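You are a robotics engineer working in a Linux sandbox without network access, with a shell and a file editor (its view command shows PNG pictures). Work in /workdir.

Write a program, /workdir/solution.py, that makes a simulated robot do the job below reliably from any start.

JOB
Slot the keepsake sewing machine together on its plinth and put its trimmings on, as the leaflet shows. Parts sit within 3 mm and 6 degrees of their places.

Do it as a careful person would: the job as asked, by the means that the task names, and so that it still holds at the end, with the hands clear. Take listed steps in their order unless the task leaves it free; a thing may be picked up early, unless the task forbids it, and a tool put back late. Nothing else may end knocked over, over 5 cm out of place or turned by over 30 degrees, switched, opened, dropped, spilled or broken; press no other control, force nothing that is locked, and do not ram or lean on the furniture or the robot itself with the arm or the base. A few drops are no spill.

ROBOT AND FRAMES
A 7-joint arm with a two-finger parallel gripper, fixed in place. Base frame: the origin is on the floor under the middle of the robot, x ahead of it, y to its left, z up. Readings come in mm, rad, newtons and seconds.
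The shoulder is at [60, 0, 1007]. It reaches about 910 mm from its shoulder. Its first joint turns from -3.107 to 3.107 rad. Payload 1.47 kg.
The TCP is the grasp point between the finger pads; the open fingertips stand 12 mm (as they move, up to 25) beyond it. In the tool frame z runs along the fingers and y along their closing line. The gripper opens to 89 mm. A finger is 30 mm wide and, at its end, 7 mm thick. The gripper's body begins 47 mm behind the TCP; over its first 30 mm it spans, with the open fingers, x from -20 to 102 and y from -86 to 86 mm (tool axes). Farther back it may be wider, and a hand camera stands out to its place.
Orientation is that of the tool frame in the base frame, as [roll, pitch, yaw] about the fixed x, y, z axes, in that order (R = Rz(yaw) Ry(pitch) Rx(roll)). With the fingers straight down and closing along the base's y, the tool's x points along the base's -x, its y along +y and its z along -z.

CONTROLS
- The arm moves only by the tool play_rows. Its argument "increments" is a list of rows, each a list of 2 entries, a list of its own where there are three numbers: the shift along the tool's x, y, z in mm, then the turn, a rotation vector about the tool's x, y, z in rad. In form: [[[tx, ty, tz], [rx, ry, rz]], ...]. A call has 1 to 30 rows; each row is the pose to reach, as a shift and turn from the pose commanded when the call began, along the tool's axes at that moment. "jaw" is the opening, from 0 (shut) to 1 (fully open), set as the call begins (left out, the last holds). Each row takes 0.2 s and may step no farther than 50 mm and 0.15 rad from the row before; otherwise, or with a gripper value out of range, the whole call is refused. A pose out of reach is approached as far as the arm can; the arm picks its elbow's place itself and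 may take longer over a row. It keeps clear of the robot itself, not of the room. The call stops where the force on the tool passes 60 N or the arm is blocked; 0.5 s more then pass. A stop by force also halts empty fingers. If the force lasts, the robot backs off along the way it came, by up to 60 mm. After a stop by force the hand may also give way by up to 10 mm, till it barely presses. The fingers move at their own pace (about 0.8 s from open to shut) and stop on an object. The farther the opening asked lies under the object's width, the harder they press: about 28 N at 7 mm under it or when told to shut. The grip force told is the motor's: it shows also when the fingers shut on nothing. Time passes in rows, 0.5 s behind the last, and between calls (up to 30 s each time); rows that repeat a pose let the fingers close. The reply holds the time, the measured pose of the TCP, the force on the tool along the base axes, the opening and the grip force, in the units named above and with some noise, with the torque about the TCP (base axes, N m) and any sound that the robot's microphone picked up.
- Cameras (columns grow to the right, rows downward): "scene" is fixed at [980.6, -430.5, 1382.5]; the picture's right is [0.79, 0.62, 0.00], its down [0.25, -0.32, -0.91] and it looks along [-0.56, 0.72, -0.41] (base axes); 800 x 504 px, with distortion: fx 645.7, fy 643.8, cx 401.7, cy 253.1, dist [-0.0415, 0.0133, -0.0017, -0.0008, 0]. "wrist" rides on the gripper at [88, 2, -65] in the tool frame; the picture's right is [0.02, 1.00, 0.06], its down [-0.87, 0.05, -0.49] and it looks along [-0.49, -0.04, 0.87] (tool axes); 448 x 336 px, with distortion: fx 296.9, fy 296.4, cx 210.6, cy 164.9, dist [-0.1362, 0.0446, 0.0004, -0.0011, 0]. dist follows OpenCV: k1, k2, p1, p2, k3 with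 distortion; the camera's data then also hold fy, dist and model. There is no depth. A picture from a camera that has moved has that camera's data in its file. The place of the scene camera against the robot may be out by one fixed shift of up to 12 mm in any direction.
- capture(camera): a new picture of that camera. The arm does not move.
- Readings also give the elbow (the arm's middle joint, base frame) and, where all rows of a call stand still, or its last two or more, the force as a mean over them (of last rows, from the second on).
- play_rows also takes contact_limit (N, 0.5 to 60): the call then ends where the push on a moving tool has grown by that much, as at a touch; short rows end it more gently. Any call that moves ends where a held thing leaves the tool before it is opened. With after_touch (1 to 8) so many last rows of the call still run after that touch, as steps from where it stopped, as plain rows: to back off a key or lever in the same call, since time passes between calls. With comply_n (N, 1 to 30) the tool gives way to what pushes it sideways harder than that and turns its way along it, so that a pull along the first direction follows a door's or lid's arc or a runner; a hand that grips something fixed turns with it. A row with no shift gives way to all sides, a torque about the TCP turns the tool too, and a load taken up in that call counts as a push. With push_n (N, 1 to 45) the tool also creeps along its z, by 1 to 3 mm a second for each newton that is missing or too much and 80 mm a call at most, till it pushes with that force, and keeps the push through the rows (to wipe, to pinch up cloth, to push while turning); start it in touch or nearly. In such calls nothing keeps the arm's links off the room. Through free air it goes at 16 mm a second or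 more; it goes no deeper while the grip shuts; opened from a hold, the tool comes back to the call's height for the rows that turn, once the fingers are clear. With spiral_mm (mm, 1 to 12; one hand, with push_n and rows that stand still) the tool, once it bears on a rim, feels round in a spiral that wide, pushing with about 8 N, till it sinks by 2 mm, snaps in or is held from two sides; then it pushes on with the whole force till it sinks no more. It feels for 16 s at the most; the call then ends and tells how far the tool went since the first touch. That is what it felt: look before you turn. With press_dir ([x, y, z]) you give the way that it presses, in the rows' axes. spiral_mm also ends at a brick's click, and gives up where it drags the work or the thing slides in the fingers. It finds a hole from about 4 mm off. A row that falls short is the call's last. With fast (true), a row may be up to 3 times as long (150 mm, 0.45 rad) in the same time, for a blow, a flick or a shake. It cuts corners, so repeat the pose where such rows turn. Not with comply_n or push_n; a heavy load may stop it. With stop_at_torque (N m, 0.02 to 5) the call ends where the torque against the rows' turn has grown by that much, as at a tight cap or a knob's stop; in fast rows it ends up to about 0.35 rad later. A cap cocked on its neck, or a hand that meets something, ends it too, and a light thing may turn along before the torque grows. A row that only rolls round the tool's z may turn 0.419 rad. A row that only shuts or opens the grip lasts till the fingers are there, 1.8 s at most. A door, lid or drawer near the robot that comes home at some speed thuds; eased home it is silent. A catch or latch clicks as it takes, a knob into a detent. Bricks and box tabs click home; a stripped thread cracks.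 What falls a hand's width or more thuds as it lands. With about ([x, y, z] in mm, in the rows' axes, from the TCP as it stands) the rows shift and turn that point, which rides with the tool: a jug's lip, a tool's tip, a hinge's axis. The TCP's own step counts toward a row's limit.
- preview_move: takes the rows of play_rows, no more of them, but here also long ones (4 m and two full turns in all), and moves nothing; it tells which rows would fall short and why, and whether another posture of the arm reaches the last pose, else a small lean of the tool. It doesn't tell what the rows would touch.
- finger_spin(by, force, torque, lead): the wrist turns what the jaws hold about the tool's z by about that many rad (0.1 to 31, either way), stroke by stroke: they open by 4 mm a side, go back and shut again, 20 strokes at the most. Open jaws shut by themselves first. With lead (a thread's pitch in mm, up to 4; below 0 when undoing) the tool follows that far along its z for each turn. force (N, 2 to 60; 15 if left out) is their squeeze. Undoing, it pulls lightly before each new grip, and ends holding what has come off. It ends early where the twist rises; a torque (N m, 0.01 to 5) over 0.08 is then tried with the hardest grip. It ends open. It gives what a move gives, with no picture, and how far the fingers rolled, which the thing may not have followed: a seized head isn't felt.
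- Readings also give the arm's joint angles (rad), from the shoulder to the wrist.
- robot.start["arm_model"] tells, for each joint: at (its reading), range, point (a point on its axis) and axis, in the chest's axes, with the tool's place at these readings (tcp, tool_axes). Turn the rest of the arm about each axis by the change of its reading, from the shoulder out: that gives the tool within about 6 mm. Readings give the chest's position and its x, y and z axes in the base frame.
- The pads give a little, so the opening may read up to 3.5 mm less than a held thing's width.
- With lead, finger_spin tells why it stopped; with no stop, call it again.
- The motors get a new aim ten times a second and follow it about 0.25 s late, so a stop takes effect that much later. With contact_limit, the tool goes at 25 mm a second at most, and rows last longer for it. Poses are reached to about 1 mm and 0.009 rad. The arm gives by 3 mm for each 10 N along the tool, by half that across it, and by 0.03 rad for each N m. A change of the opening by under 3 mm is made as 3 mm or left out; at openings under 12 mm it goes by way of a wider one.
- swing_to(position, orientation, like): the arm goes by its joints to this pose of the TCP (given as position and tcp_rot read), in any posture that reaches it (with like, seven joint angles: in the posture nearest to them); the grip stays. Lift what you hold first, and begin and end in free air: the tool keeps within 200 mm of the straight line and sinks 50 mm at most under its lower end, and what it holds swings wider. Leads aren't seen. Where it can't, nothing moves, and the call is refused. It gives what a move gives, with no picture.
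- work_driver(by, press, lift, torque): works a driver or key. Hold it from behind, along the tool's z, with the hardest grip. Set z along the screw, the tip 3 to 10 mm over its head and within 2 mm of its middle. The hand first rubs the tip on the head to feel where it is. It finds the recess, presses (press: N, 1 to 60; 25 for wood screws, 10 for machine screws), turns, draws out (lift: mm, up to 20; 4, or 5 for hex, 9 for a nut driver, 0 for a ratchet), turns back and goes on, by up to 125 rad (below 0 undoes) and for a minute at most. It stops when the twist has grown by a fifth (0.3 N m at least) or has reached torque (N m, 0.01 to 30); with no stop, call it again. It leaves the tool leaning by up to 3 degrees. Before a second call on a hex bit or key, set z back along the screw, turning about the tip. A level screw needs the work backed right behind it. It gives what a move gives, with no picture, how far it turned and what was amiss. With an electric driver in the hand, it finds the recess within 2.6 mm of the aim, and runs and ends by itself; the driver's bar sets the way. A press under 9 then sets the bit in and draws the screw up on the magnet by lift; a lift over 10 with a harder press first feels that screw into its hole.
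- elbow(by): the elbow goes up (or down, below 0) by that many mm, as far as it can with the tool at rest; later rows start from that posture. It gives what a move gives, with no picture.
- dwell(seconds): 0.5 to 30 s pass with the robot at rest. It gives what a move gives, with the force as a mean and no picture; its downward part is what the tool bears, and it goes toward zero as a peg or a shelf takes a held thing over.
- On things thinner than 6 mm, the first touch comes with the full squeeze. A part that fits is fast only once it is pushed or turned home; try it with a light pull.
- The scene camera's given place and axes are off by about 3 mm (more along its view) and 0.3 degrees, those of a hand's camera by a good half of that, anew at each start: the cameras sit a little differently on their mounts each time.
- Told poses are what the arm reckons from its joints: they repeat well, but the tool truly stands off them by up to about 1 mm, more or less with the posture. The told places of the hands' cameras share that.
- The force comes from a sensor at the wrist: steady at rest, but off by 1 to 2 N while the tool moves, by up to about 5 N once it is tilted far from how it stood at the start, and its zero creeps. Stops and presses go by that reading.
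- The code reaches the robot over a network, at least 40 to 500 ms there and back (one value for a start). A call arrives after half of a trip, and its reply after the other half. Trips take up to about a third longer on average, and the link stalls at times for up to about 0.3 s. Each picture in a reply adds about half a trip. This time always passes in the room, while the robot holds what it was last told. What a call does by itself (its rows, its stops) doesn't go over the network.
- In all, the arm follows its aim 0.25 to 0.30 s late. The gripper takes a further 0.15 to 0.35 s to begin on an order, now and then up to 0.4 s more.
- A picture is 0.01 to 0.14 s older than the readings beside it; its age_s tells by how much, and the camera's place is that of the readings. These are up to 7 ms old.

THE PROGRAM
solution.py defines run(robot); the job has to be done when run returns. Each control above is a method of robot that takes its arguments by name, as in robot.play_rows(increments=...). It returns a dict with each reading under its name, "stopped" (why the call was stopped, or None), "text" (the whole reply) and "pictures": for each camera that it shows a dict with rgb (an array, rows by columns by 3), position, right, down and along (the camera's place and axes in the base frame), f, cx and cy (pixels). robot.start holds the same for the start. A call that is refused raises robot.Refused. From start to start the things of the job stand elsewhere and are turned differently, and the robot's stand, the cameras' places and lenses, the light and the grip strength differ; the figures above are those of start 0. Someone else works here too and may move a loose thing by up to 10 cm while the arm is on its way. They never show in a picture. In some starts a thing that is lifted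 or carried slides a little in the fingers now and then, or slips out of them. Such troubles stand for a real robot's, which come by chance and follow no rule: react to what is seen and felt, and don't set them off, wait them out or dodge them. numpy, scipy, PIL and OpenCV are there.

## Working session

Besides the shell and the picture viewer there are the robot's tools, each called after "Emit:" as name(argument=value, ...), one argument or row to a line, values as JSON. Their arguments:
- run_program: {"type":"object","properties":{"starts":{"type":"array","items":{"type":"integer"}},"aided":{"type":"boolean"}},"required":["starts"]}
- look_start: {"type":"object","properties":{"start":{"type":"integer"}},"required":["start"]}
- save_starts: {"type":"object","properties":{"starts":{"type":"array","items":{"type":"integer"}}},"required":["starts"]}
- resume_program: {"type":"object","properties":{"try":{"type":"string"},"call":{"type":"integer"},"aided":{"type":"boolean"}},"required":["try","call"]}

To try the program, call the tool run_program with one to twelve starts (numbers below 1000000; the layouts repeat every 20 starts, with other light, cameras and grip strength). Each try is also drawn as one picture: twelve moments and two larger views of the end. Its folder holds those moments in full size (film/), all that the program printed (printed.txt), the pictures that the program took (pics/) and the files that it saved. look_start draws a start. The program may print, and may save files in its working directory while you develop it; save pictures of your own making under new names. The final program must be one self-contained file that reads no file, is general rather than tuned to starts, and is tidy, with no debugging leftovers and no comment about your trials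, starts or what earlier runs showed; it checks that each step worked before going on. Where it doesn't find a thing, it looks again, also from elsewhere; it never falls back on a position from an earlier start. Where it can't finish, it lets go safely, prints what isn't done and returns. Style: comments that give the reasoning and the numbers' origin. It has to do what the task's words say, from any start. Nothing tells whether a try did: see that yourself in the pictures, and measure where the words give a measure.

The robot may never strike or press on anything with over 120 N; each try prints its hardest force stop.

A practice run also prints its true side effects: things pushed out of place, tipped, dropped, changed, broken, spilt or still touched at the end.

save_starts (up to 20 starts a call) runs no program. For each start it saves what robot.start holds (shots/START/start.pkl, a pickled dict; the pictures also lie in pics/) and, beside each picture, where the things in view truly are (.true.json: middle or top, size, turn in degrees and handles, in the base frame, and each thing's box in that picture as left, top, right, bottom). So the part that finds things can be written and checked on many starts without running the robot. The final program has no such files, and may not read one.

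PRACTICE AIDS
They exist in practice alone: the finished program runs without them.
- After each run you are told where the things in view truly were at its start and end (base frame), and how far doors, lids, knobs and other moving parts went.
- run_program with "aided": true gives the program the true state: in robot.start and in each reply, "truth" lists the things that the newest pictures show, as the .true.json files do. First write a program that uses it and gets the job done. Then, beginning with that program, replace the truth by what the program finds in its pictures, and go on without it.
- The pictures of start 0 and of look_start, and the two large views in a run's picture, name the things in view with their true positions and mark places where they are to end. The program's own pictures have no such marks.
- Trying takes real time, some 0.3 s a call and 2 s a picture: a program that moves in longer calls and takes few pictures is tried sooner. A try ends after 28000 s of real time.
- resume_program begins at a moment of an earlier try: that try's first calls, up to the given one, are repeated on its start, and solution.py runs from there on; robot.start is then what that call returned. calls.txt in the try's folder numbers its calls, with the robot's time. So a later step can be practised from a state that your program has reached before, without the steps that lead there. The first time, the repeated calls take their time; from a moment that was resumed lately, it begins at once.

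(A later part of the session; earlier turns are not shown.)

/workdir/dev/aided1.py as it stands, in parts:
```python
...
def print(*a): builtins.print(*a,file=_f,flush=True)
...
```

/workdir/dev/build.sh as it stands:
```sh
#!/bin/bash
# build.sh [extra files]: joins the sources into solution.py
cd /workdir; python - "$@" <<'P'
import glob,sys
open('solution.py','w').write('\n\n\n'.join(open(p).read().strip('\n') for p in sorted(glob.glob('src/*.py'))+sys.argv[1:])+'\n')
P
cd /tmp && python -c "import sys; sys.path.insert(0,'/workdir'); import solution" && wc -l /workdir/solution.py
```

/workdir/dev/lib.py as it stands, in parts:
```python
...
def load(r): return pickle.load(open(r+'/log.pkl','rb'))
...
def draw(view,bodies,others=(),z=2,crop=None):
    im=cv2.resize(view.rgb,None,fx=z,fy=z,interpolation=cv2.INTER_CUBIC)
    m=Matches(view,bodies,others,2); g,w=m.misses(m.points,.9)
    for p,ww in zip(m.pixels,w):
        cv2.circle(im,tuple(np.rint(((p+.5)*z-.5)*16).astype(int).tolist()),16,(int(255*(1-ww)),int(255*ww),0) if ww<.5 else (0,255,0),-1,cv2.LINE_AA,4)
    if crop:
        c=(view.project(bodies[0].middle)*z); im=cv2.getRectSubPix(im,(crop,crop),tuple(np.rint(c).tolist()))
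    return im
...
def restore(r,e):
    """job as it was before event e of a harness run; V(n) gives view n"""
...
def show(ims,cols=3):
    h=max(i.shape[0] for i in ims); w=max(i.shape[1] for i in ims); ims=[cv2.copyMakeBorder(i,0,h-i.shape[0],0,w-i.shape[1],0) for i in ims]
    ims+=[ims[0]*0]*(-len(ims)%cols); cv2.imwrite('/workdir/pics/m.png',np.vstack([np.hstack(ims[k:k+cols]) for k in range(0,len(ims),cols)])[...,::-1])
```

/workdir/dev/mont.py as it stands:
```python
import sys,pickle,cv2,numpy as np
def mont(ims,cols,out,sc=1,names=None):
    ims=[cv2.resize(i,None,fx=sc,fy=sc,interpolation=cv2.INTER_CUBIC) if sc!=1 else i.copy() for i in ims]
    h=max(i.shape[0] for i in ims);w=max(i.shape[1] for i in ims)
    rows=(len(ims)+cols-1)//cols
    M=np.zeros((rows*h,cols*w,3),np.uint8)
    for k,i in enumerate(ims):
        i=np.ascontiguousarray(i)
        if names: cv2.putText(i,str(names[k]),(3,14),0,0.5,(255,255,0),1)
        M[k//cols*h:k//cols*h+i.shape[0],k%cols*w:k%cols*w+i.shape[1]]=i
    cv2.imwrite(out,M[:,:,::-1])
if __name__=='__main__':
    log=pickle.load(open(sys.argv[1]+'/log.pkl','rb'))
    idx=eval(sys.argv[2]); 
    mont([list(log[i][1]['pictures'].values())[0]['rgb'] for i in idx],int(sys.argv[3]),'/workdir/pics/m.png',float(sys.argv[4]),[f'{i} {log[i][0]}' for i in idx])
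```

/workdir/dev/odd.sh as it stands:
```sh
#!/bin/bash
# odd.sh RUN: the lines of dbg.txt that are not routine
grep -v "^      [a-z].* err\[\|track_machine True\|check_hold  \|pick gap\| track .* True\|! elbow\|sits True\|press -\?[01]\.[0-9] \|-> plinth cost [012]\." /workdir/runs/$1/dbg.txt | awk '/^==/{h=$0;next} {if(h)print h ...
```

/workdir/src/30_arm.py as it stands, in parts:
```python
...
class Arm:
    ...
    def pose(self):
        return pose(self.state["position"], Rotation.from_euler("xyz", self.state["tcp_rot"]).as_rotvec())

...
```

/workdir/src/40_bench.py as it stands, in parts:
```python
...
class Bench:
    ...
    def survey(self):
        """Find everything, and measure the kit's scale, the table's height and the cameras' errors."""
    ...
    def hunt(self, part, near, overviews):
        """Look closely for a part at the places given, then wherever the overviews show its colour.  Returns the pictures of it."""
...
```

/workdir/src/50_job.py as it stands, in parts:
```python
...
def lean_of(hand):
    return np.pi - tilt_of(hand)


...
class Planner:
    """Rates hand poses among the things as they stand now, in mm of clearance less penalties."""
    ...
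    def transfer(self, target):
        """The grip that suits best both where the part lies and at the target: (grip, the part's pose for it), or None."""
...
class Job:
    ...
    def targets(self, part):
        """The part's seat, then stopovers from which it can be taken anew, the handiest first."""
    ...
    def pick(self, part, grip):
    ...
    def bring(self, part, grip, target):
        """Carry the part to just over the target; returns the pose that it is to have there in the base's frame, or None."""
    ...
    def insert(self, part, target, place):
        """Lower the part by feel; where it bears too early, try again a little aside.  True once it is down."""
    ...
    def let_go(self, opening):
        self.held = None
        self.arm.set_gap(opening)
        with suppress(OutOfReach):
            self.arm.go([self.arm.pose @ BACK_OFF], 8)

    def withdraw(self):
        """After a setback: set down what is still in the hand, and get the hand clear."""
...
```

Emit:
run_program(
  starts=[82,87,91,92,93,94,95,99,105,104],
  aided=true,
)

```text
start 82: the program ran to its end; ended at 1263 s after 782 calls; force stops 0; side effects: none; picture: runs/020_start82/film.png
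truly, at the start (base frame, mm): slotted plinth middle [411.0, 382.0, 747.0], turned -35.0 degrees; machine side middle [263.0, 517.0, 785.0], turned -55.0 degrees; machine side middle [224.0, 489.0, 785.0], turned -55.0 degrees; pink head plate middle [155.0, 501.0, 757.0], turned 125.0 degrees; hand wheel middle [202.0, 433.0, 760.0], turned 125.0 degrees; heart sign middle [137.0, 437.0, 758.0], turned 125.0 degrees; spool deck middle [556.0, 314.0, 744.0], turned 16.0 degrees; yellow miniature spool middle [274.0, 291.0, 744.0], turned -101.0 degrees; purple miniature spool middle [562.0, 163.0, 744.0], turned -83.0 degrees; pink pincushion middle [458.0, 210.0, 746.0], turned -158.0 degrees; silver thimble middle [434.0, 460.0, 743.0], turned 60.0 degrees; small cream petal ring middle [31.0, 528.0, 742.0], turned 36.0 degrees; large red petal ring middle [-40.0, 575.0, 742.0], turned -10.0 degrees; grey parts stand middle [198.0, 480.0, 741.0], turned -55.0 degrees; leaf spray middle [109.0, 633.0, 739.0], turned -33.0 degrees; small purple petal ring middle [13.0, 665.0, 741.0], turned 13.0 degrees
truly, at the end (base frame, mm): slotted plinth middle [412.0, 380.0, 747.0], turned -34.0 degrees; machine side middle [419.0, 378.0, 785.0], turned -34.0 degrees; machine side middle [432.0, 397.0, 785.0], turned -34.0 degrees; pink head plate middle [383.0, 416.0, 824.0], turned -124.0 degrees; hand wheel middle [472.0, 355.0, 817.0], turned 56.0 degrees; heart sign middle [394.0, 353.0, 758.0], turned 145.0 degrees; spool deck middle [437.0, 380.0, 837.0], turned 145.0 degrees; yellow miniature spool middle [426.0, 388.0, 841.0], turned -154.0 degrees; purple miniature spool middle [449.0, 371.0, 841.0], turned -104.0 degrees; pink pincushion middle [350.0,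 391.0, 761.0], turned -17.0 degrees; silver thimble middle [444.0, 327.0, 759.0], turned -81.0 degrees; small cream petal ring middle [31.0, 528.0, 742.0], turned 36.0 degrees; grey parts stand middle [198.0, 480.0, 741.0], turned -55.0 degrees; large red petal ring middle [-40.0, 575.0, 742.0], turned -10.0 degrees; leaf spray middle [109.0, 633.0, 739.0], turned -33.0 degrees; small purple petal ring middle [13.0, 665.0, 741.0], turned 13.0 degrees
Looking again: TEST DROP at 0.57 z=884 gap 36.5.
Looking again: there is no place to put the spool deck down.
Looking again: TEST DROP at 0.75 z=848 gap 56.5.

start 87: the program ran to its end; ended at 3929 s after 1580 calls; force stops 0; side effects: keep cushion on the floor; picture: runs/020_start87/film.png
truly, at the start (base frame, mm): slotted plinth middle [544.0, 398.0, 754.0], turned -52.0 degrees; machine side middle [382.0, 543.0, 792.0], turned -53.0 degrees; machine side middle [344.0, 515.0, 792.0], turned -53.0 degrees; pink head plate middle [274.0, 524.0, 764.0], turned 127.0 degrees; hand wheel middle [323.0, 457.0, 767.0], turned 127.0 degrees; heart sign middle [258.0, 459.0, 765.0], turned 127.0 degrees; spool deck middle [716.0, 220.0, 751.0], turned 24.0 degrees; yellow miniature spool middle [614.0, 261.0, 751.0], turned -129.0 degrees; purple miniature spool middle [421.0, 319.0, 751.0], turned 119.0 degrees; pink pincushion middle [680.0, 321.0, 753.0], turned 138.0 degrees; silver thimble middle [338.0, 376.0, 750.0], turned 114.0 degrees; small cream petal ring middle [172.0, 578.0, 748.0], turned 24.0 degrees; large red petal ring middle [112.0, 639.0, 749.0], turned -22.0 degrees; grey parts stand middle [318.0, 504.0, 748.0], turned -53.0 degrees; small purple petal ring middle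 [183.0, 716.0, 748.0], turned 1.0 degrees; boxed gift middle [53.0, 773.0, 773.0], turned -59.0 degrees
truly, at the end (base frame, mm): slotted plinth middle [537.0, 403.0, 754.0], turned -51.0 degrees; machine side middle [543.0, 399.0, 792.0], turned -51.0 degrees; machine side middle [561.0, 414.0, 792.0], turned -51.0 degrees; pink head plate middle [520.0, 446.0, 831.0], turned 39.0 degrees; hand wheel middle [588.0, 362.0, 825.0], turned -141.0 degrees; heart sign middle [258.0, 459.0, 765.0], turned 127.0 degrees; spool deck middle [561.0, 395.0, 845.0], turned 129.0 degrees; yellow miniature spool middle [552.0, 407.0, 848.0], turned -179.0 degrees; purple miniature spool middle [570.0, 384.0, 848.0], turned 159.0 degrees; pink pincushion middle [432.0, 406.0, 13.0], turned -82.0 degrees; silver thimble middle [552.0, 342.0, 766.0], turned 64.0 degrees; small cream petal ring middle [172.0, 578.0, 748.0], turned 24.0 degrees; large red petal ring middle [112.0, 639.0, 749.0], turned -22.0 degrees; grey parts stand middle [318.0, 504.0, 748.0], turned -53.0 degrees; small purple petal ring middle [183.0, 716.0, 748.0], turned 1.0 degrees; boxed gift middle [53.0, 773.0, 773.0], turned -59.0 degrees
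Looking again: TEST DROP at 0.89 z=872 gap 11.9.
Looking again: TEST DROP at 0.50 z=836 gap 11.9.
Looking again: the fingers missed the hand wheel.
Looking again: TEST DROP at 0.17 z=802 gap 21.9.
Looking again: TEST DROP at 0.53 z=923 gap 34.8.
Looking again: the pincushion is not where it was.
Looking again: the pincushion is not where it was.
Looking again: the fingers cannot get at the pincushion.
Looking again: the pincushion is not where it was.
Looking again: the fingers met something beside the pincushion.
Looking again: the fingers cannot get at the pincushion.
Looking again: the pincushion is not where it was.
Looking again: the pincushion is not where it was.
Looking again: the pincushion is not where it was.
Looking again: the pincushion is not where it was.
Looking again: the pincushion is nowhere to be seen.
Stopped: the pincushion could not be put in its place.  Not done: pincushion, heart sign.

start 91: the program did not end by itself; ended at 673 s after 353 calls; force stops 0; side effects: keep head broken; picture: runs/020_start91/film.png
truly, at the start (base frame, mm): slotted plinth middle [434.0, 332.0, 758.0], turned 130.0 degrees; machine side middle [306.0, 517.0, 797.0], turned -39.0 degrees; machine side middle [277.0, 480.0, 797.0], turned -39.0 degrees; pink head plate middle [271.0, 419.0, 769.0], turned -39.0 degrees; hand wheel middle [207.0, 471.0, 772.0], turned -39.0 degrees; heart sign middle [208.0, 405.0, 769.0], turned 141.0 degrees; spool deck middle [478.0, 164.0, 755.0], turned 77.0 degrees; yellow miniature spool middle [303.0, 264.0, 755.0], turned -22.0 degrees; purple miniature spool middle [396.0, 147.0, 755.0], turned 52.0 degrees; pink pincushion middle [631.0, 208.0, 757.0], turned 33.0 degrees; silver thimble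 middle [380.0, 230.0, 755.0], turned 54.0 degrees; keepsake leaflet middle [518.0, 474.0, 892.0], turned -47.0 degrees; grey rest middle [564.0, 185.0, 753.0], turned -65.0 degrees; grey parts stand middle [255.0, 463.0, 752.0], turned -39.0 degrees
truly, at the end (base frame, mm): slotted plinth middle [432.0, 333.0, 758.0], turned 130.0 degrees; machine side middle [426.0, 337.0, 797.0], turned 130.0 degrees; machine side middle [408.0, 322.0, 797.0], turned 130.0 degrees; pink head plate middle [334.0, 287.0, 747.0], turned 123.0 degrees; hand wheel middle [200.0, 466.0, 772.0], turned -39.0 degrees; heart sign middle [201.0, 401.0, 769.0], turned 141.0 degrees; spool deck middle [478.0, 164.0, 755.0], turned 77.0 degrees; yellow miniature spool middle [303.0, 264.0, 755.0], turned -22.0 degrees; purple miniature spool middle [396.0, 147.0, 755.0], turned 52.0 degrees; pink pincushion middle [631.0, 208.0, 757.0], turned 33.0 degrees; silver thimble middle [380.0, 230.0, 755.0], turned 54.0 degrees; keepsake leaflet middle [519.0, 474.0, 892.0], turned -47.0 degrees; grey parts stand middle [248.0, 459.0, 752.0], turned -39.0 degrees; grey rest middle [564.0, 185.0, 753.0], turned -65.0 degrees; leaf spray middle [209.0, 662.0, 751.0], turned -52.0 degrees; small cream petal ring middle [101.0, 588.0, 753.0], turned 17.0 degrees
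Looking again: TEST DROP at 0.64 z=879 gap 12.0.
Looking again: TEST DROP at 0.54 z=883 gap 12.0.
Looking again: TEST DROP at 0.64 z=914 gap 12.0.
Looking again: the fingers missed the head plate.

start 92: the program ran to its end; ended at 994 s after 573 calls; force stops 0; side effects: none; picture: runs/020_start92/film.png
truly, at the start (base frame, mm): slotted plinth middle [325.0, 321.0, 750.0], turned 24.0 degrees; machine side middle [169.0, 528.0, 789.0], turned -32.0 degrees; machine side middle [144.0, 488.0, 789.0], turned -32.0 degrees; pink head plate middle [76.0, 472.0, 761.0], turned 148.0 degrees; hand wheel middle [145.0, 428.0, 764.0], turned 148.0 degrees; heart sign middle [84.0, 407.0, 761.0], turned 148.0 degrees; spool deck middle [539.0, 217.0, 754.0], turned -61.0 degrees; yellow miniature spool middle [400.0, 421.0, 748.0], turned 178.0 degrees; purple miniature spool middle [316.0, 491.0, 748.0], turned 66.0 degrees; pink pincushion middle [388.0, 210.0, 750.0], turned -100.0 degrees; silver thimble middle [504.0, 304.0, 747.0], turned -177.0 degrees; grey parts stand middle [124.0, 470.0, 745.0], turned -32.0 degrees; small cream petal ring middle [-35.0, 530.0, 745.0], turned 32.0 degrees; keepsake leaflet middle [435.0, 535.0, 891.0], turned -37.0 degrees
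truly, at the end (base frame, mm): slotted plinth middle [328.0, 325.0, 750.0], turned 24.0 degrees; machine side middle [333.0, 330.0, 789.0], turned 24.0 degrees; machine side middle [324.0, 350.0, 789.0], turned 24.0 degrees; pink head plate middle [283.0, 320.0, 827.0], turned 114.0 degrees; hand wheel middle [380.0, 363.0, 820.0], turned 114.0 degrees; heart sign middle [341.0, 296.0, 761.0], turned -156.0 degrees; spool deck middle [342.0, 346.0, 840.0], turned 24.0 degrees; yellow miniature spool middle [329.0, 341.0, 844.0], turned 177.0 degrees; purple miniature spool middle [355.0, 352.0, 844.0], turned 67.0 degrees; pink pincushion middle [286.0, 278.0, 765.0], turned -115.0 degrees; silver thimble middle [391.0, 324.0, 762.0], turned 83.0 degrees; grey parts stand middle [124.0, 470.0, 745.0], turned -33.0 degrees; small cream petal ring middle [-35.0, 530.0, 745.0], turned 32.0 degrees; keepsake leaflet middle [435.0, 535.0, 891.0], turned -37.0 degrees
Looking again: TEST DROP at 0.31 z=864 gap 12.0.
Looking again: stopped in row 4: the held thing left the tool; the commanded pose is now the measured one.
Looking again: TEST DROP at 0.42 z=853 gap 12.0.
Looking again: TEST DROP at 0.26 z=801 gap 21.6.

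start 93: the program ran to its end; ended at 1304 s after 682 calls; force stops 0; side effects: none; picture: runs/020_start93/film.png
truly, at the start (base frame, mm): slotted plinth middle [411.0, 223.0, 763.0], turned 42.0 degrees; machine side middle [243.0, 475.0, 803.0], turned -42.0 degrees; machine side middle [210.0, 438.0, 803.0], turned -42.0 degrees; pink head plate middle [138.0, 433.0, 774.0], turned 138.0 degrees; hand wheel middle [201.0, 376.0, 777.0], turned 138.0 degrees; heart sign middle [135.0, 366.0, 775.0], turned 138.0 degrees; spool deck middle [543.0, 151.0, 761.0], turned 5.0 degrees; yellow miniature spool middle [451.0, 117.0, 761.0], turned 56.0 degrees; purple miniature spool middle [458.0, 63.0, 761.0], turned -42.0 degrees; pink pincushion middle [311.0, 384.0, 763.0], turned 146.0 degrees; silver thimble middle [398.0, 355.0, 760.0], turned -27.0 degrees; keepsake leaflet middle [492.0, 477.0, 885.0], turned -41.0 degrees; grey parts stand middle [187.0, 422.0, 758.0], turned -42.0 degrees; leaf spray middle [121.0, 584.0, 755.0], turned -40.0 degrees; grey rest middle [608.0, 233.0, 756.0], turned 16.0 degrees
truly, at the end (base frame, mm): slotted plinth middle [413.0, 226.0, 763.0], turned 42.0 degrees; machine side middle [417.0, 232.0, 803.0], turned 42.0 degrees; machine side middle [402.0, 250.0, 803.0], turned 42.0 degrees; pink head plate middle [371.0, 206.0, 843.0], turned 132.0 degrees; hand wheel middle [454.0, 280.0, 836.0], turned 132.0 degrees; heart sign middle [436.0, 201.0, 775.0], turned 42.0 degrees; spool deck middle [420.0, 251.0, 857.0], turned 42.0 degrees; yellow miniature spool middle [409.0, 240.0, 861.0], turned 101.0 degrees; purple miniature spool middle [431.0, 260.0, 861.0], turned -15.0 degrees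; pink pincushion middle [387.0, 166.0, 778.0], turned -176.0 degrees; keepsake leaflet middle [492.0, 477.0, 885.0], turned -41.0 degrees; grey parts stand middle [187.0, 423.0, 758.0], turned -42.0 degrees; leaf spray middle [121.0, 584.0, 755.0], turned -40.0 degrees; grey rest middle [608.0, 233.0, 756.0], turned 16.0 degrees
Looking again: TEST DROP at 0.50 z=887 gap 12.1.
Looking again: TEST DROP at 0.88 z=917 gap 12.1.
Looking again: TEST DROP at 0.24 z=815 gap 37.4.
Looking again: TEST DROP at 0.20 z=836 gap 35.9.
Looking again: TEST DROP at 0.37 z=826 gap 58.1.

start 94: the program ran to its end; ended at 2510 s after 1481 calls; force stops 0; side effects: none; picture: runs/020_start94/film.png
truly, at the start (base frame, mm): slotted plinth middle [491.0, 361.0, 758.0], turned -93.0 degrees; machine side middle [317.0, 558.0, 798.0], turned -31.0 degrees; machine side middle [292.0, 517.0, 798.0], turned -31.0 degrees; pink head plate middle [223.0, 498.0, 769.0], turned 149.0 degrees; hand wheel middle [295.0, 455.0, 772.0], turned 149.0 degrees; heart sign middle [233.0, 432.0, 769.0], turned 149.0 degrees; spool deck middle [619.0, 326.0, 763.0], turned 73.0 degrees; yellow miniature spool middle [367.0, 306.0, 755.0], turned 75.0 degrees; purple miniature spool middle [540.0, 177.0, 755.0], turned 18.0 degrees; pink pincushion middle [372.0, 449.0, 758.0], turned -125.0 degrees; silver thimble middle [578.0, 243.0, 755.0], turned -146.0 degrees
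truly, at the end (base frame, mm): slotted plinth middle [492.0, 363.0, 758.0], turned -92.0 degrees; machine side middle [495.0, 356.0, 798.0], turned -92.0 degrees; machine side middle [518.0, 356.0, 798.0], turned -92.0 degrees; pink head plate middle [509.0, 407.0, 837.0], turned 178.0 degrees; hand wheel middle [505.0, 298.0, 830.0], turned -2.0 degrees; heart sign middle [459.0, 365.0, 769.0], turned 88.0 degrees; spool deck middle [508.0, 341.0, 850.0], turned 88.0 degrees; yellow miniature spool middle [508.0, 355.0, 854.0], turned -56.0 degrees; purple miniature spool middle [507.0, 327.0, 854.0], turned -15.0 degrees; silver thimble middle [463.0, 306.0, 770.0], turned -151.0 degrees
Looking again: TEST DROP at 0.17 z=879 gap 12.0.
Looking again: the fingers met something beside the side.
Looking again: the fingers met something beside the side.
Looking again: the fingers met something beside the side.
Looking again: TEST DROP at 0.13 z=861 gap 12.0.
Looking again: TEST DROP at 0.63 z=842 gap 12.0.
Looking again: TEST DROP at 0.12 z=818 gap 36.4.
Looking again: the spool deck does not sit right.
Looking again: the spool deck does not sit right.
Looking again: the spool deck does not sit right.
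Looking again: the yellow spool does not sit right.
Looking again: TEST DROP at 0.84 z=897 gap 22.0.
Looking again: TEST DROP at 0.16 z=808 gap 36.0.
Looking again: TEST DROP at 0.35 z=820 gap 57.2.

start 95: the program ran to its end; ended at 1018 s after 594 calls; force stops 0; side effects: none; picture: runs/020_start95/film.png
truly, at the start (base frame, mm): slotted plinth middle [281.0, 342.0, 752.0], turned -128.0 degrees; machine side middle [129.0, 558.0, 790.0], turned -42.0 degrees; machine side middle [97.0, 523.0, 790.0], turned -42.0 degrees; pink head plate middle [88.0, 464.0, 763.0], turned 138.0 degrees; hand wheel middle [28.0, 519.0, 765.0], turned -42.0 degrees; heart sign middle [25.0, 454.0, 763.0], turned 138.0 degrees; spool deck middle [510.0, 208.0, 749.0], turned 86.0 degrees; yellow miniature spool middle [447.0, 172.0, 749.0], turned -78.0 degrees; purple miniature spool middle [356.0, 177.0, 749.0], turned 113.0 degrees; pink pincushion middle [369.0, 218.0, 752.0], turned -116.0 degrees; silver thimble middle [395.0, 153.0, 749.0], turned -95.0 degrees; keepsake leaflet middle [419.0, 529.0, 876.0], turned -39.0 degrees; grey parts stand middle [74.0, 508.0, 747.0], turned -42.0 degrees; grey rest middle [463.0, 321.0, 747.0], turned -70.0 degrees; leaf spray middle [36.0, 650.0, 745.0], turned -40.0 degrees; small cream petal ring middle [-54.0, 555.0, 747.0], turned 29.0 degrees
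truly, at the end (base frame, mm): slotted plinth middle [286.0, 344.0, 752.0], turned -128.0 degrees; machine side middle [284.0, 337.0, 790.0], turned -128.0 degrees; machine side middle [302.0, 324.0, 790.0], turned -128.0 degrees; pink head plate middle [323.0, 370.0, 829.0], turned 142.0 degrees; hand wheel middle [258.0, 286.0, 822.0], turned -38.0 degrees; heart sign middle [261.0, 363.0, 763.0], turned -128.0 degrees; spool deck middle [284.0, 319.0, 842.0], turned 52.0 degrees; yellow miniature spool middle [293.0, 330.0, 846.0], turned -130.0 degrees; purple miniature spool middle [275.0, 309.0, 846.0], turned 90.0 degrees; pink pincushion middle [300.0, 405.0, 767.0], turned -108.0 degrees; silver thimble middle [231.0, 315.0, 764.0], turned -143.0 degrees; keepsake leaflet middle [419.0, 529.0, 876.0], turned -39.0 degrees; grey parts stand middle [74.0, 508.0, 747.0], turned -42.0 degrees; grey rest middle [463.0, 321.0, 747.0], turned -70.0 degrees; leaf spray middle [36.0, 650.0, 745.0], turned -40.0 degrees; small cream petal ring middle [-54.0, 555.0, 747.0], turned 29.0 degrees
Looking again: TEST DROP at 1.00 z=866 gap 37.2.
Looking again: TEST DROP at 0.88 z=900 gap 21.6.
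Looking again: the fingers missed the pincushion.
Looking again: TEST DROP at 0.91 z=892 gap 35.2.

start 99: the program ran to its end; ended at 2463 s after 1087 calls; force stops 0; side effects: keep spool yellow on the floor; picture: runs/020_start99/film.png
truly, at the start (base frame, mm): slotted plinth middle [450.0, 397.0, 752.0], turned -43.0 degrees; machine side middle [378.0, 564.0, 791.0], turned -49.0 degrees; machine side middle [343.0, 533.0, 791.0], turned -49.0 degrees; pink head plate middle [326.0, 475.0, 763.0], turned -49.0 degrees; hand wheel middle [273.0, 537.0, 765.0], turned -49.0 degrees; heart sign middle [262.0, 472.0, 763.0], turned 131.0 degrees; spool deck middle [418.0, 281.0, 749.0], turned 100.0 degrees; yellow miniature spool middle [458.0, 178.0, 749.0], turned -51.0 degrees; purple miniature spool middle [601.0, 333.0, 749.0], turned -90.0 degrees; pink pincushion middle [542.0, 156.0, 752.0], turned 46.0 degrees; silver thimble middle [521.0, 298.0, 749.0], turned 143.0 degrees; grey rest middle [617.0, 241.0, 745.0], turned -65.0 degrees; keepsake leaflet middle [629.0, 485.0, 881.0], turned -52.0 degrees; grey parts stand middle [318.0, 521.0, 747.0], turned -49.0 degrees
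truly, at the end (base frame, mm): slotted plinth middle [453.0, 395.0, 752.0], turned -43.0 degrees; machine side middle [459.0, 392.0, 791.0], turned -43.0 degrees; machine side middle [475.0, 409.0, 791.0], turned -43.0 degrees; pink head plate middle [430.0, 434.0, 829.0], turned -133.0 degrees; hand wheel middle [508.0, 362.0, 822.0], turned -133.0 degrees; heart sign middle [262.0, 472.0, 763.0], turned 131.0 degrees; spool deck middle [477.0, 391.0, 842.0], turned 137.0 degrees; purple miniature spool middle [601.0, 333.0, 749.0], turned -90.0 degrees; pink pincushion middle [542.0, 156.0, 752.0], turned 46.0 degrees; silver thimble middle [521.0, 298.0, 749.0], turned 143.0 degrees; grey rest middle [617.0, 241.0, 745.0], turned -65.0 degrees; keepsake leaflet middle [629.0, 485.0, 881.0], turned -52.0 degrees; grey parts stand middle [318.0, 520.0, 747.0], turned -49.0 degrees
Looking again: TEST DROP at 0.19 z=826 gap 12.2.
Looking again: TEST DROP at 0.13 z=834 gap 12.2.
Looking again: TEST DROP at 0.98 z=896 gap 22.0.
Looking again: the yellow spool is not where it was.
Looking again: the yellow spool is not where it was.
Looking again: the yellow spool is not where it was.
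Looking again: the yellow spool is nowhere to be seen.
Looking again: the yellow spool is nowhere to be seen.
Looking again: the yellow spool is not where it was.
Looking again: the yellow spool is not where it was.
Looking again: the yellow spool is not where it was.
Looking again: the yellow spool is not where it was.
Looking again: the yellow spool is nowhere to be seen.
Looking again: the yellow spool is not where it was.
Stopped: the yellow spool could not be put in its place.  Not done: yellow spool, purple spool, thimble, pincushion, heart sign.

start 105: the program ran to its end; ended at 1298 s after 688 calls; force stops 0; side effects: none; picture: runs/020_start105/film.png
truly, at the start (base frame, mm): slotted plinth middle [554.0, 261.0, 762.0], turned -103.0 degrees; machine side middle [482.0, 458.0, 799.0], turned -43.0 degrees; machine side middle [450.0, 424.0, 799.0], turned -43.0 degrees; pink head plate middle [382.0, 421.0, 772.0], turned 137.0 degrees; hand wheel middle [440.0, 366.0, 775.0], turned 137.0 degrees; heart sign middle [378.0, 357.0, 772.0], turned 137.0 degrees; spool deck middle [618.0, 9.0, 759.0], turned 43.0 degrees; yellow miniature spool middle [690.0, 271.0, 759.0], turned 173.0 degrees; purple miniature spool middle [543.0, 98.0, 759.0], turned 22.0 degrees; pink pincushion middle [585.0, 76.0, 761.0], turned -36.0 degrees; silver thimble middle [668.0, 137.0, 758.0], turned -168.0 degrees; grey parts stand middle [427.0, 410.0, 756.0], turned -43.0 degrees; small cream petal ring middle [289.0, 524.0, 756.0], turned 15.0 degrees; leaf spray middle [400.0, 593.0, 754.0], turned -54.0 degrees; keepsake leaflet middle [738.0, 379.0, 889.0], turned -56.0 degrees; small purple petal ring middle [321.0, 658.0, 756.0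], turned -8.0 degrees
truly, at the end (base frame, mm): slotted plinth middle [557.0, 264.0, 762.0], turned -103.0 degrees; machine side middle [558.0, 257.0, 799.0], turned -103.0 degrees; machine side middle [580.0, 252.0, 799.0], turned -103.0 degrees; pink head plate middle [580.0, 303.0, 837.0], turned 167.0 degrees; hand wheel middle [556.0, 200.0, 831.0], turned 167.0 degrees; heart sign middle [526.0, 271.0, 772.0], turned 76.0 degrees; spool deck middle [566.0, 241.0, 850.0], turned 77.0 degrees; yellow miniature spool middle [569.0, 255.0, 854.0], turned 49.0 degrees; purple miniature spool middle [563.0, 228.0, 854.0], turned -53.0 degrees; pink pincushion middle [545.0, 324.0, 776.0], turned -67.0 degrees; silver thimble middle [519.0, 216.0, 773.0], turned 143.0 degrees; grey parts stand middle [427.0, 409.0, 756.0], turned -43.0 degrees; small cream petal ring middle [289.0, 524.0, 756.0], turned 15.0 degrees; leaf spray middle [400.0, 593.0, 754.0], turned -54.0 degrees; keepsake leaflet middle [738.0, 379.0, 889.0], turned -56.0 degrees; small purple petal ring middle [321.0, 658.0, 756.0], turned -8.0 degrees
Looking again: TEST DROP at 0.64 z=864 gap 12.0.
Looking again: TEST DROP at 0.80 z=898 gap 36.0.
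Looking again: TEST DROP at 0.20 z=821 gap 21.6.
Looking again: TEST DROP at 0.82 z=903 gap 21.6.
Looking again: TEST DROP at 0.80 z=907 gap 21.6.

start 104: the program ran to its end; ended at 2131 s after 1395 calls; force stops 0; side effects: none; picture: runs/020_start104/film.png
truly, at the start (base frame, mm): slotted plinth middle [397.0, 411.0, 745.0], turned 135.0 degrees; machine side middle [177.0, 572.0, 783.0], turned -7.0 degrees; machine side middle [171.0, 525.0, 783.0], turned -7.0 degrees; pink head plate middle [118.0, 482.0, 755.0], turned 173.0 degrees; hand wheel middle [198.0, 472.0, 758.0], turned 173.0 degrees; heart sign middle [153.0, 428.0, 756.0], turned 173.0 degrees; spool deck middle [393.0, 199.0, 742.0], turned -39.0 degrees; yellow miniature spool middle [416.0, 290.0, 742.0], turned -35.0 degrees; purple miniature spool middle [248.0, 282.0, 742.0], turned -45.0 degrees; pink pincushion middle [292.0, 339.0, 744.0], turned -157.0 degrees; silver thimble middle [326.0, 284.0, 742.0], turned 57.0 degrees; grey rest middle [581.0, 338.0, 738.0], turned 12.0 degrees; keepsake leaflet middle [483.0, 555.0, 865.0], turned -34.0 degrees
truly, at the end (base frame, mm): slotted plinth middle [433.0, 380.0, 745.0], turned 136.0 degrees; machine side middle [427.0, 383.0, 783.0], turned 136.0 degrees; machine side middle [412.0, 367.0, 783.0], turned 136.0 degrees; pink head plate middle [455.0, 340.0, 821.0], turned 46.0 degrees; hand wheel middle [380.0, 414.0, 814.0], turned 46.0 degrees; heart sign middle [455.0, 403.0, 756.0], turned 136.0 degrees; spool deck middle [410.0, 385.0, 834.0], turned 136.0 degrees; yellow miniature spool middle [420.0, 376.0, 838.0], turned 34.0 degrees; purple miniature spool middle [400.0, 394.0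, 838.0], turned 178.0 degrees; pink pincushion middle [491.0, 359.0, 759.0], turned 110.0 degrees; silver thimble middle [412.0, 438.0, 757.0], turned 177.0 degrees; grey rest middle [581.0, 338.0, 738.0], turned 12.0 degrees; keepsake leaflet middle [483.0, 555.0, 865.0], turned -34.0 degrees
Looking again: TEST DROP at 0.50 z=864 gap 12.0.
Looking again: TEST DROP at 1.00 z=898 gap 12.0.
Looking again: TEST DROP at 0.43 z=819 gap 35.6.
Looking again: TEST DROP at 0.31 z=802 gap 21.6.
```

```bash
cd /workdir; dev/odd.sh 020_start91 170 | sed -n '/== head/,$p'; tail -12 runs/020_start91/calls.txt; ls runs/020_start91 runs/020_start91/pics | tail -8
```

```text
== head plate t=537 real=898 [ 0.9  0.2 -0.2  2.1  0.1  0.9 -1.6]
     feel 5 short 1.5 [0.0, 0.0, 1.2]
  SETBACK TEST DROP at 0.64 z=914 gap 12.0
     TRUTH moved hand wheel [-3. -7.  0.] tilt 6
     TRUTH moved heart sign [-4. -5.  0.] tilt 0
     TRUTH moved grey parts stand [-2. -6.  0.] tilt 0
  [e79 p78] take_stock lost: head plate (30s)
  [e91 p81] identify head plate [380. 338. 760.] 0.58 [0.51, 0.05, 0.02, 0.58] err[ 0.4  0.2 -0.3] t90/90
  [e90 p81] hunt head plate err[ 0.4  0.2 -0.7] t90/90 (16s)
  [e92 p81] transfer head plate -> plinth None
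  [e93 p81] transfer head plate -> parts stand None
  [e94 p81] transfer head plate -> table cost 4.7 w44 open54 lean 0.00 room 2.0
     feel 3 short 3.7 [0.3, -0.4, 1.2]
     ! play_rows ['heard: crack'] None z=770
  SETBACK the fingers missed the head plate
  [e97 p89] take_stock lost: head plate (26s)
342 658.8 s elbow
343 660.0 s dwell
344 660.2 s capture
345 663.0 s play_rows
346 664.2 s dwell
347 664.4 s capture
348 667.5 s play_rows
349 668.7 s dwell
350 668.9 s capture
351 671.0 s play_rows
352 672.2 s dwell
353 672.5 s capture
379_wrist.json
379_wrist.png
383_wrist.json
383_wrist.png
386_wrist.json
386_wrist.png
389_wrist.json
389_wrist.png
```

View /workdir/runs/020_start91/film.png

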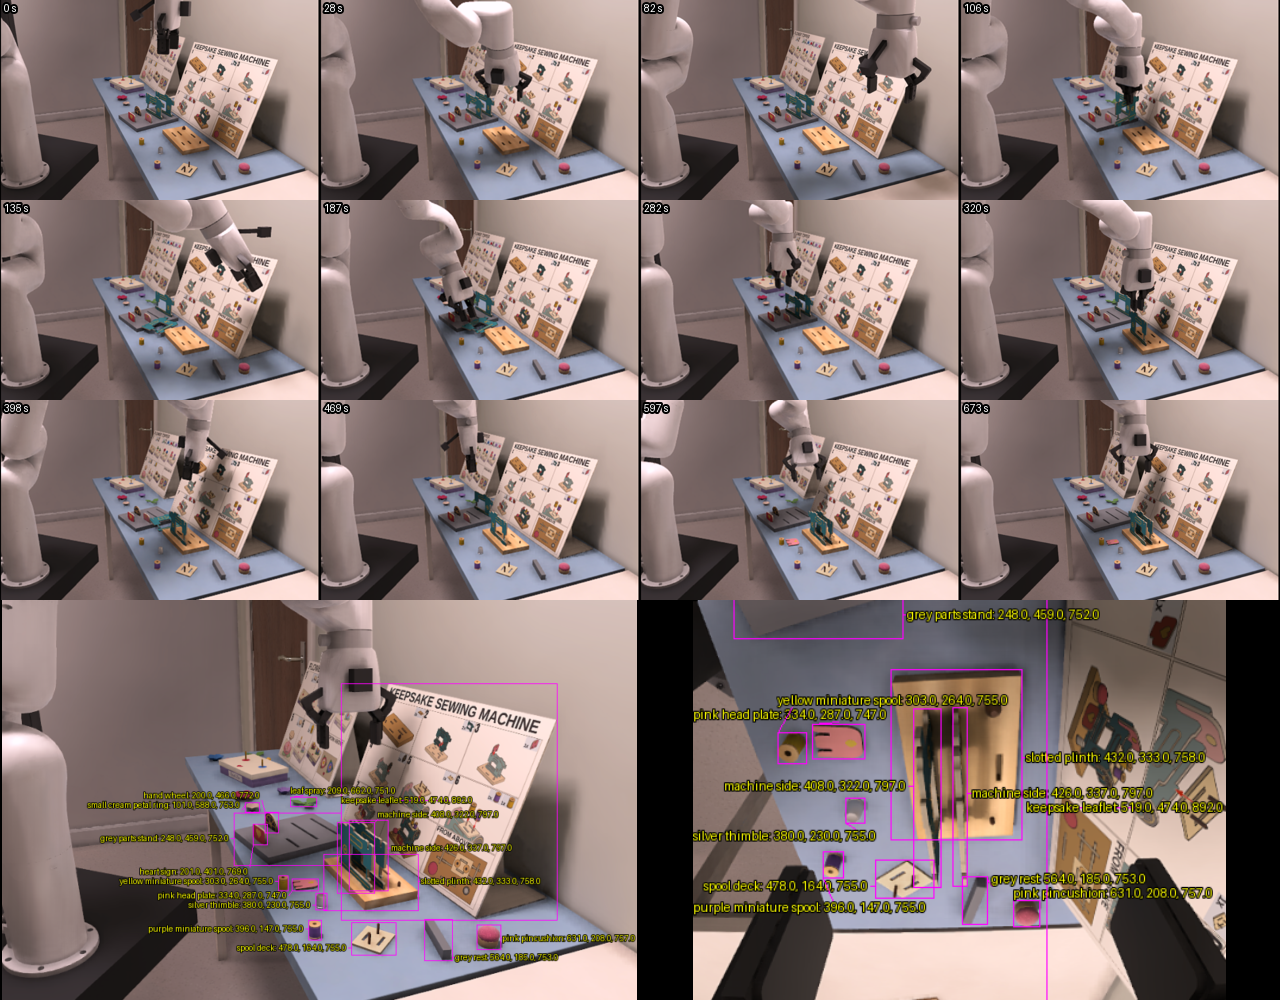

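```bash
cd /workdir && grep -h "heard" runs/*/dbg.txt | sed 's/z=.*//' | sort | uniq -c; sed -n '/e94 /,/e97 /p' runs/020_start91/dbg.txt; cd dev; python - <<'P'
from lib import *
job,b,V,ev,log=restore('020_start91',95); p=b.parts[2]; g=ev['args'][1]
print(ev['tag'],b.level,b.plinth.scale,g[0],g[2],g[3]); print(p.pose@g[1])
for n in (81,83,84,86,88,89):
    print(n,[(t['centre'],t['size'],t['yaw'],t['tilt']) for t in log[n][1]['truth'] if 'head' in t['name']],log[n][1]['gripper_force'])
print([ (round(r['finger_gap'],1),r['gripper_force']) for _,r in log if r['gripper_force']>0][::2])
show([draw(V(82),[p],z=2),draw(V(83),[p],z=2)],2)
P
```

```text
      1      ! play_rows ['heard: crack'] None 
     23      ! play_rows ['heard: thud'] None 
      2      ! play_rows ['heard: thud, thud'] None 
      1    OVER stopped in row 4: the held thing left the tool; the commanded pose is now the measured one [523.6 364.3 988.6] [-0.1, -0.1, -0.1] [0.01, 0.0, 0.0] 0.0 22.2 ['heard: thud']
      1    OVER stopped in row 8: the held thing left the tool; the commanded pose is now the measured one [253.7 478.2 917.6] [1.1, 0.1, 0.2] [-0.01, 0.15, 0.02] 0.0 20.7 ['heard: thud', 'stops so far: 2, the hardest at 73 N']
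  [e94 p81] transfer head plate -> table cost 4.7 w44 open54 lean 0.00 room 2.0
  [e96 p83] track head plate True 0.56 err[ 0.6  0.  -0.7] t90/90
     feel 3 short 3.7 [0.3, -0.4, 1.2]
     ! play_rows ['heard: crack'] None z=770
  SETBACK the fingers missed the head plate
     ! elbow ['out of reach, approached as far as the arm can: row 1'] None z=1004
  [e98 p89] track_machine True 0.45 [-0.2  0.2 -0.3  0.1] err[-0.9  0.6 -0.3] t0/0
  [e99 p89] track parts stand True 0.64 err[ 0.   1.1 -0. ] t0/0
  [e100 p89] track hand wheel True 0.4 err[-1.9 -0.  -1.8] t0/6
  [e101 p89] track spool deck True 0.71 err[-0.4  0.7 -0.7] t0/0
  [e102 p89] track yellow spool True 0.63 err[0.3 0.7 0.3] t0/0
  [e103 p89] track purple spool True 0.49 err[-0.2  1.3 -0.1] t0/0
  [e104 p89] track thimble True 0.33 err[-0.5  1.2 -1.1] t0/0
  [e105 p89] track pincushion True 0.66 err[-0.1  1.2  0.7] t0/0
  [e106 p89] track heart sign True 0.62 err[ 0.1  1.3 -0.8] t0/0
  [e107 p89] track rest True 0.47 err[-0.6  1.7 -0.7] t90/90
  [e97 p89] take_stock lost: head plate (26s)Traceback (most recent call last):
  File "<stdin>", line 2, in <module>
  File "/workdir/dev/lib.py", line 40, in restore
    r='/workdir/runs/'+r; log=load(r); ev=pickle.load(open(r+'/events.pkl','rb'))[e]
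                              ~~~~^^^
  File "/workdir/dev/lib.py", line 8, in load
    def load(r): return pickle.load(open(r+'/log.pkl','rb'))
                                    ~~~~^^^^^^^^^^^^^^^^^^^
FileNotFoundError: [Errno 2] No such file or directory: '/workdir/runs/020_start91/log.pkl'
```

View /workdir/pics/m.png

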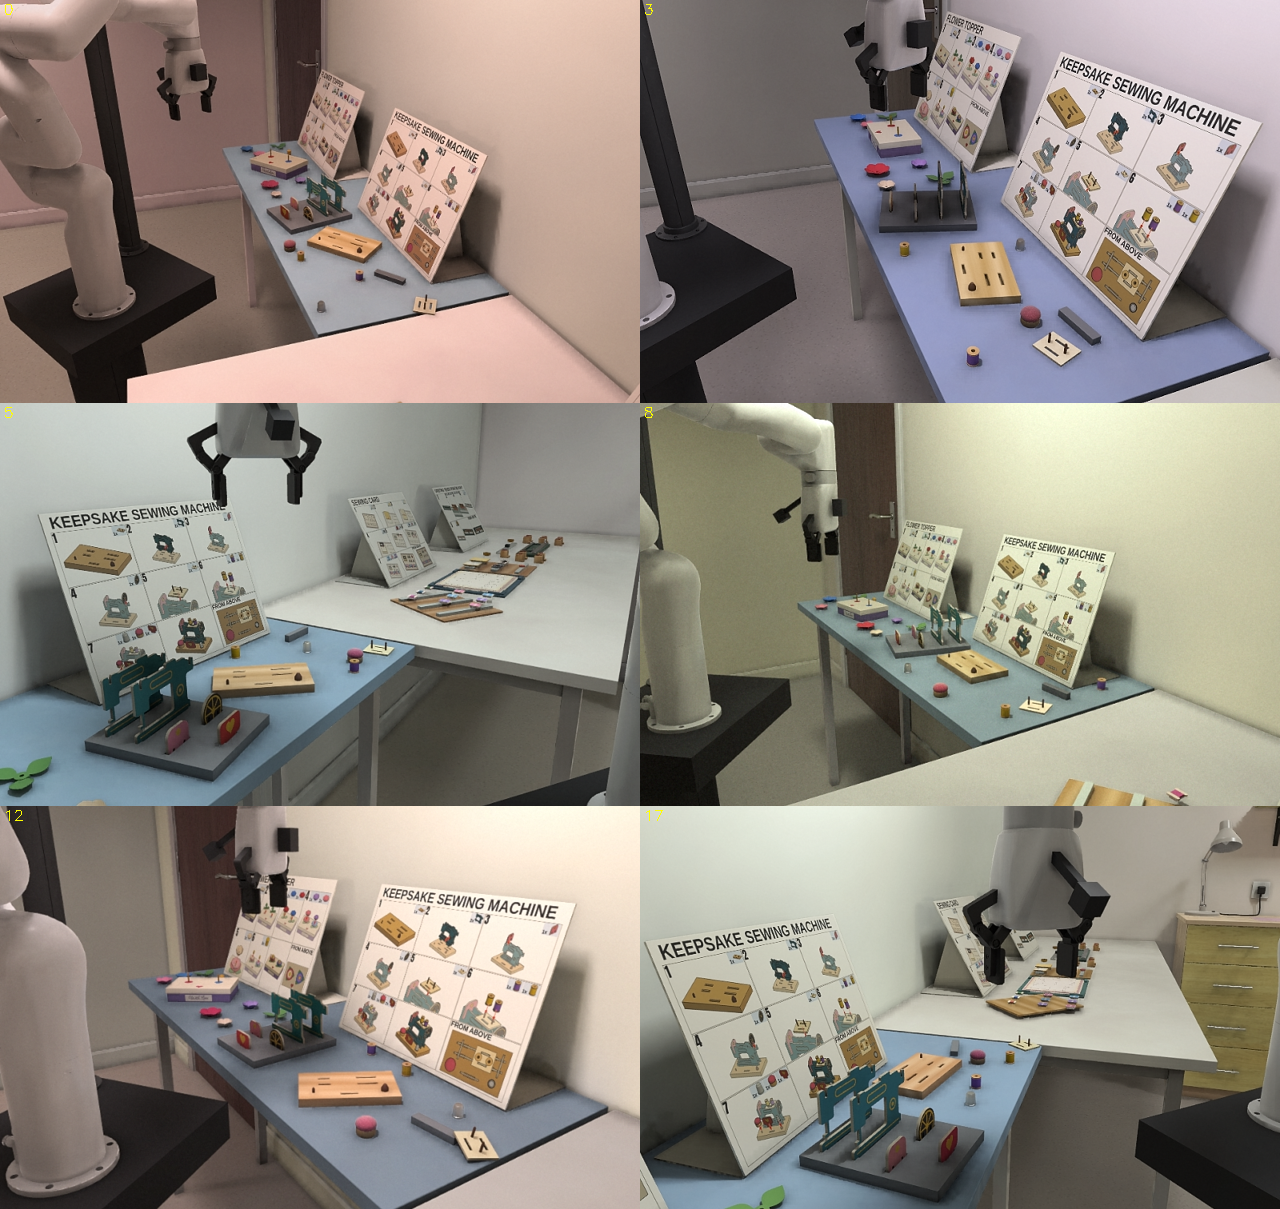

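```bash
cd /workdir/runs/020_start91 && cat printed.txt; ls; sed -n 314,332p calls.txt | tr '\n' ';'; ls pics | grep png | tail -12 | tr '\n' ' '; cd /workdir/dev; python - <<'P'
import cv2,glob
from mont import mont
f=sorted(glob.glob('../runs/020_start91/pics/*.png'))
mont([cv2.imread(x)[...,::-1] for x in (f[-8],f[-7],f[-2],f[-1])],2,'/workdir/pics/m.png',1.4)
P
```

```text
Looking again: TEST DROP at 0.64 z=879 gap 12.0.
Looking again: TEST DROP at 0.54 z=883 gap 12.0.
Looking again: TEST DROP at 0.64 z=914 gap 12.0.
Looking again: the fingers missed the head plate.
calls.txt
dbg.txt
film
film.png
pics
printed.txt
solution.py
314 608.3 s dwell;315 608.5 s capture;316 611.2 s play_rows;317 612.5 s dwell;318 612.7 s capture;319 621.0 s play_rows;320 622.2 s dwell;321 622.4 s capture;322 624.1 s play_rows;323 625.3 s play_rows;324 626.2 s play_rows;325 627.5 s dwell;326 627.7 s capture;327 629.0 s play_rows;328 632.2 s play_rows;329 633.8 s play_rows;330 636.0 s play_rows;331 638.3 s play_rows;332 640.3 s play_rows;343_wrist.png 346_wrist.png 349_wrist.png 352_wrist.png 355_wrist.png 360_wrist.png 372_wrist.png 375_wrist.png 379_wrist.png 383_wrist.png 386_wrist.png 389_wrist.png 
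```

View /workdir/pics/m.png

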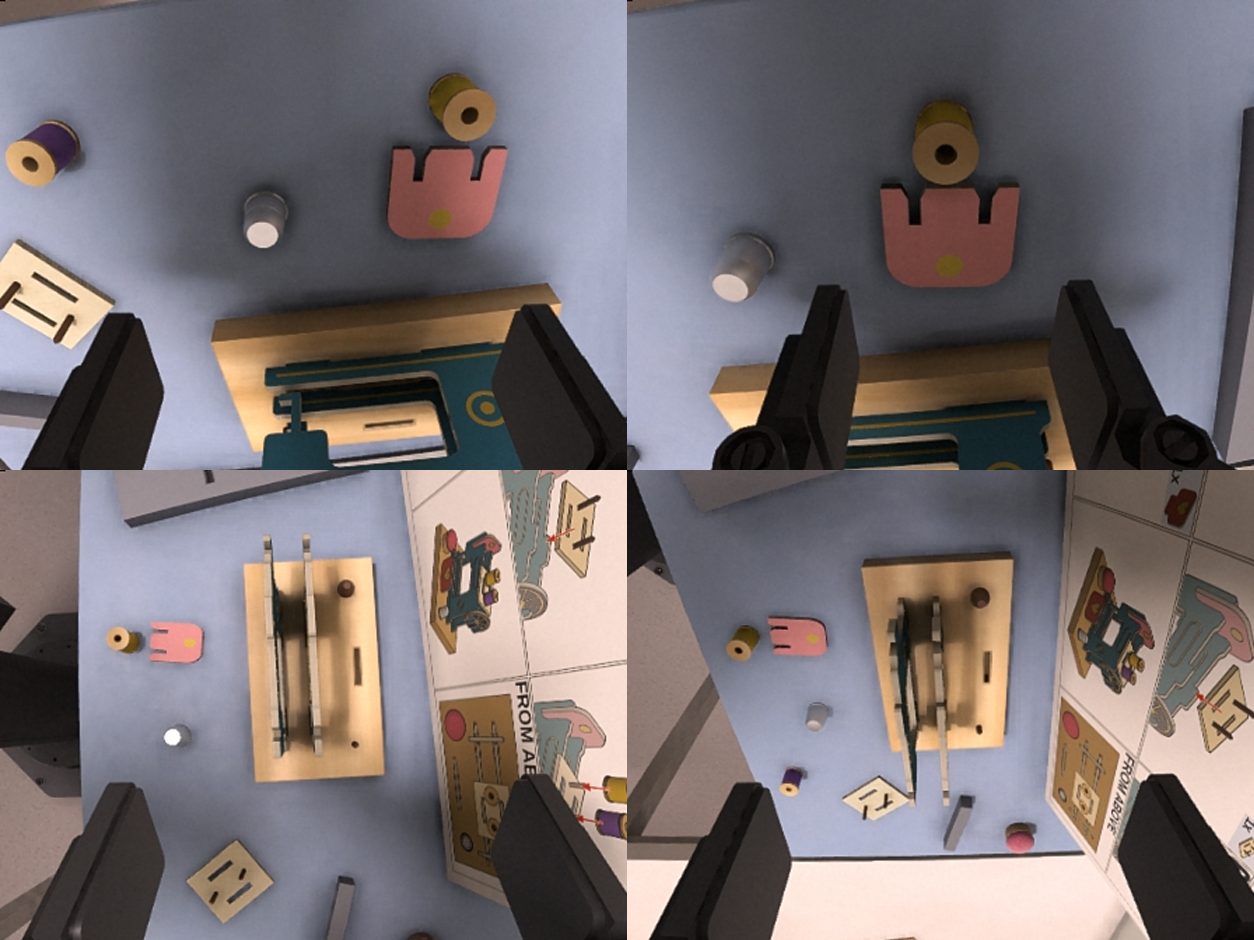

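```bash
cd /workdir; python - <<'P'
import pickle,glob,numpy as np
out=[]
for f in sorted(glob.glob('runs/01[5-8]_*/events.pkl')+glob.glob('runs/020_*/events.pkl')):
    E=pickle.load(open(f,'rb'))
    F=[e['state']['gripper_force'] for e in E if e['tag']=='check_hold' and e['state']['finger_gap']>12]
    H={(e['args'][0],round(e['state']['finger_gap'])) for e in E if e['tag']=='check_hold' and e['state']['finger_gap']>12 and e['args'][0] in(0,1,2,3,9)}
    if F: out.append((max(F),f.split('/')[1][4:],sorted(H)))
for o in sorted(out)[-12:]+sorted(out)[:2]: print(o)
P
cat > dev/t_crush.py <<'P'
import resource
def run(robot):
    job=Job(robot); b=job.bench; arm=job.arm; b.survey()
    def say(*a):
        s=arm.state; print(*a,'gap',s['finger_gap'],'F',s['gripper_force'],s['ft_force'],[l for l in s['text'].split('\n') if l.startswith('heard')],flush=True)
    old=arm.set_gap; W=[0]
    def graded(g):
        if g: return old(g)
        for d in (3.2,W[0]):
            old(W[0]-d); say('   asked %.1f'%(W[0]-d))
    arm.set_gap=graded
    for i,k in ((9,0),(3,1),(2,1)):
        p=b.parts[i]; p.kind=p.kind._replace(pinches=p.kind.pinches[k:k+1]); P=Planner(b,p); T=job.targets(p)
        grip,p.pose=P.transfer(T[2 if i==2 else 1]); W[0]=grip.width; print(p.name,'%.1f'%grip.width)
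        try: job.pick(p,grip)
        except Setback as s: print(s); job.withdraw(); continue
        t=T[2 if i==2 else 1]; place=job.bring(p,grip,t); job.insert(p,t,place); p.pose=t.base.pose@place; job.let_go(grip.opening)
    for n in range(2):
        try:
            b.hunt(p,[p.middle],[]); t=job.targets(p)[2]; grip,p.pose=Planner(b,p).transfer(t); print('flat, lean %.2f'%lean_of(p.pose@grip.pose))
            if n: arm.set_gap=old
            job.pick(p,grip); say('picked'); job.withdraw()
        except Setback as s: say(s); job.withdraw(); break
    for _ in range(40): arm.state=robot.dwell(seconds=1.5)
    print('went on; max RSS MB',resource.getrusage(resource.RUSAGE_SELF).ru_maxrss//1024,resource.getrlimit(resource.RLIMIT_AS),resource.getrlimit(resource.RLIMIT_CPU),resource.getrlimit(resource.RLIMIT_DATA))
P
dev/build.sh dev/t_crush.py
```

```text
(28.5, 'start77', [])
(28.5, 'start81', [(9, 52)])
(28.5, 'start82', [(9, 52)])
(28.5, 'start84', [(9, 50)])
(28.6, 'start45', [(1, 32), (3, 48), (9, 50)])
(28.6, 'start89', [(9, 52)])
(28.6, 'start92', [(1, 32), (9, 51)])
(28.6, 'start94', [(0, 27), (3, 50), (9, 52)])
(28.7, 'start54', [(9, 52)])
(28.7, 'start55', [(1, 32), (9, 51)])
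(28.7, 'start95', [(1, 32), (9, 51)])
(28.9, 'start62', [(1, 26), (9, 52)])
(21.2, 'start93', [(1, 33), (9, 53)])
(21.3, 'start40', [(3, 47), (3, 51)])
1856 /workdir/solution.py
```

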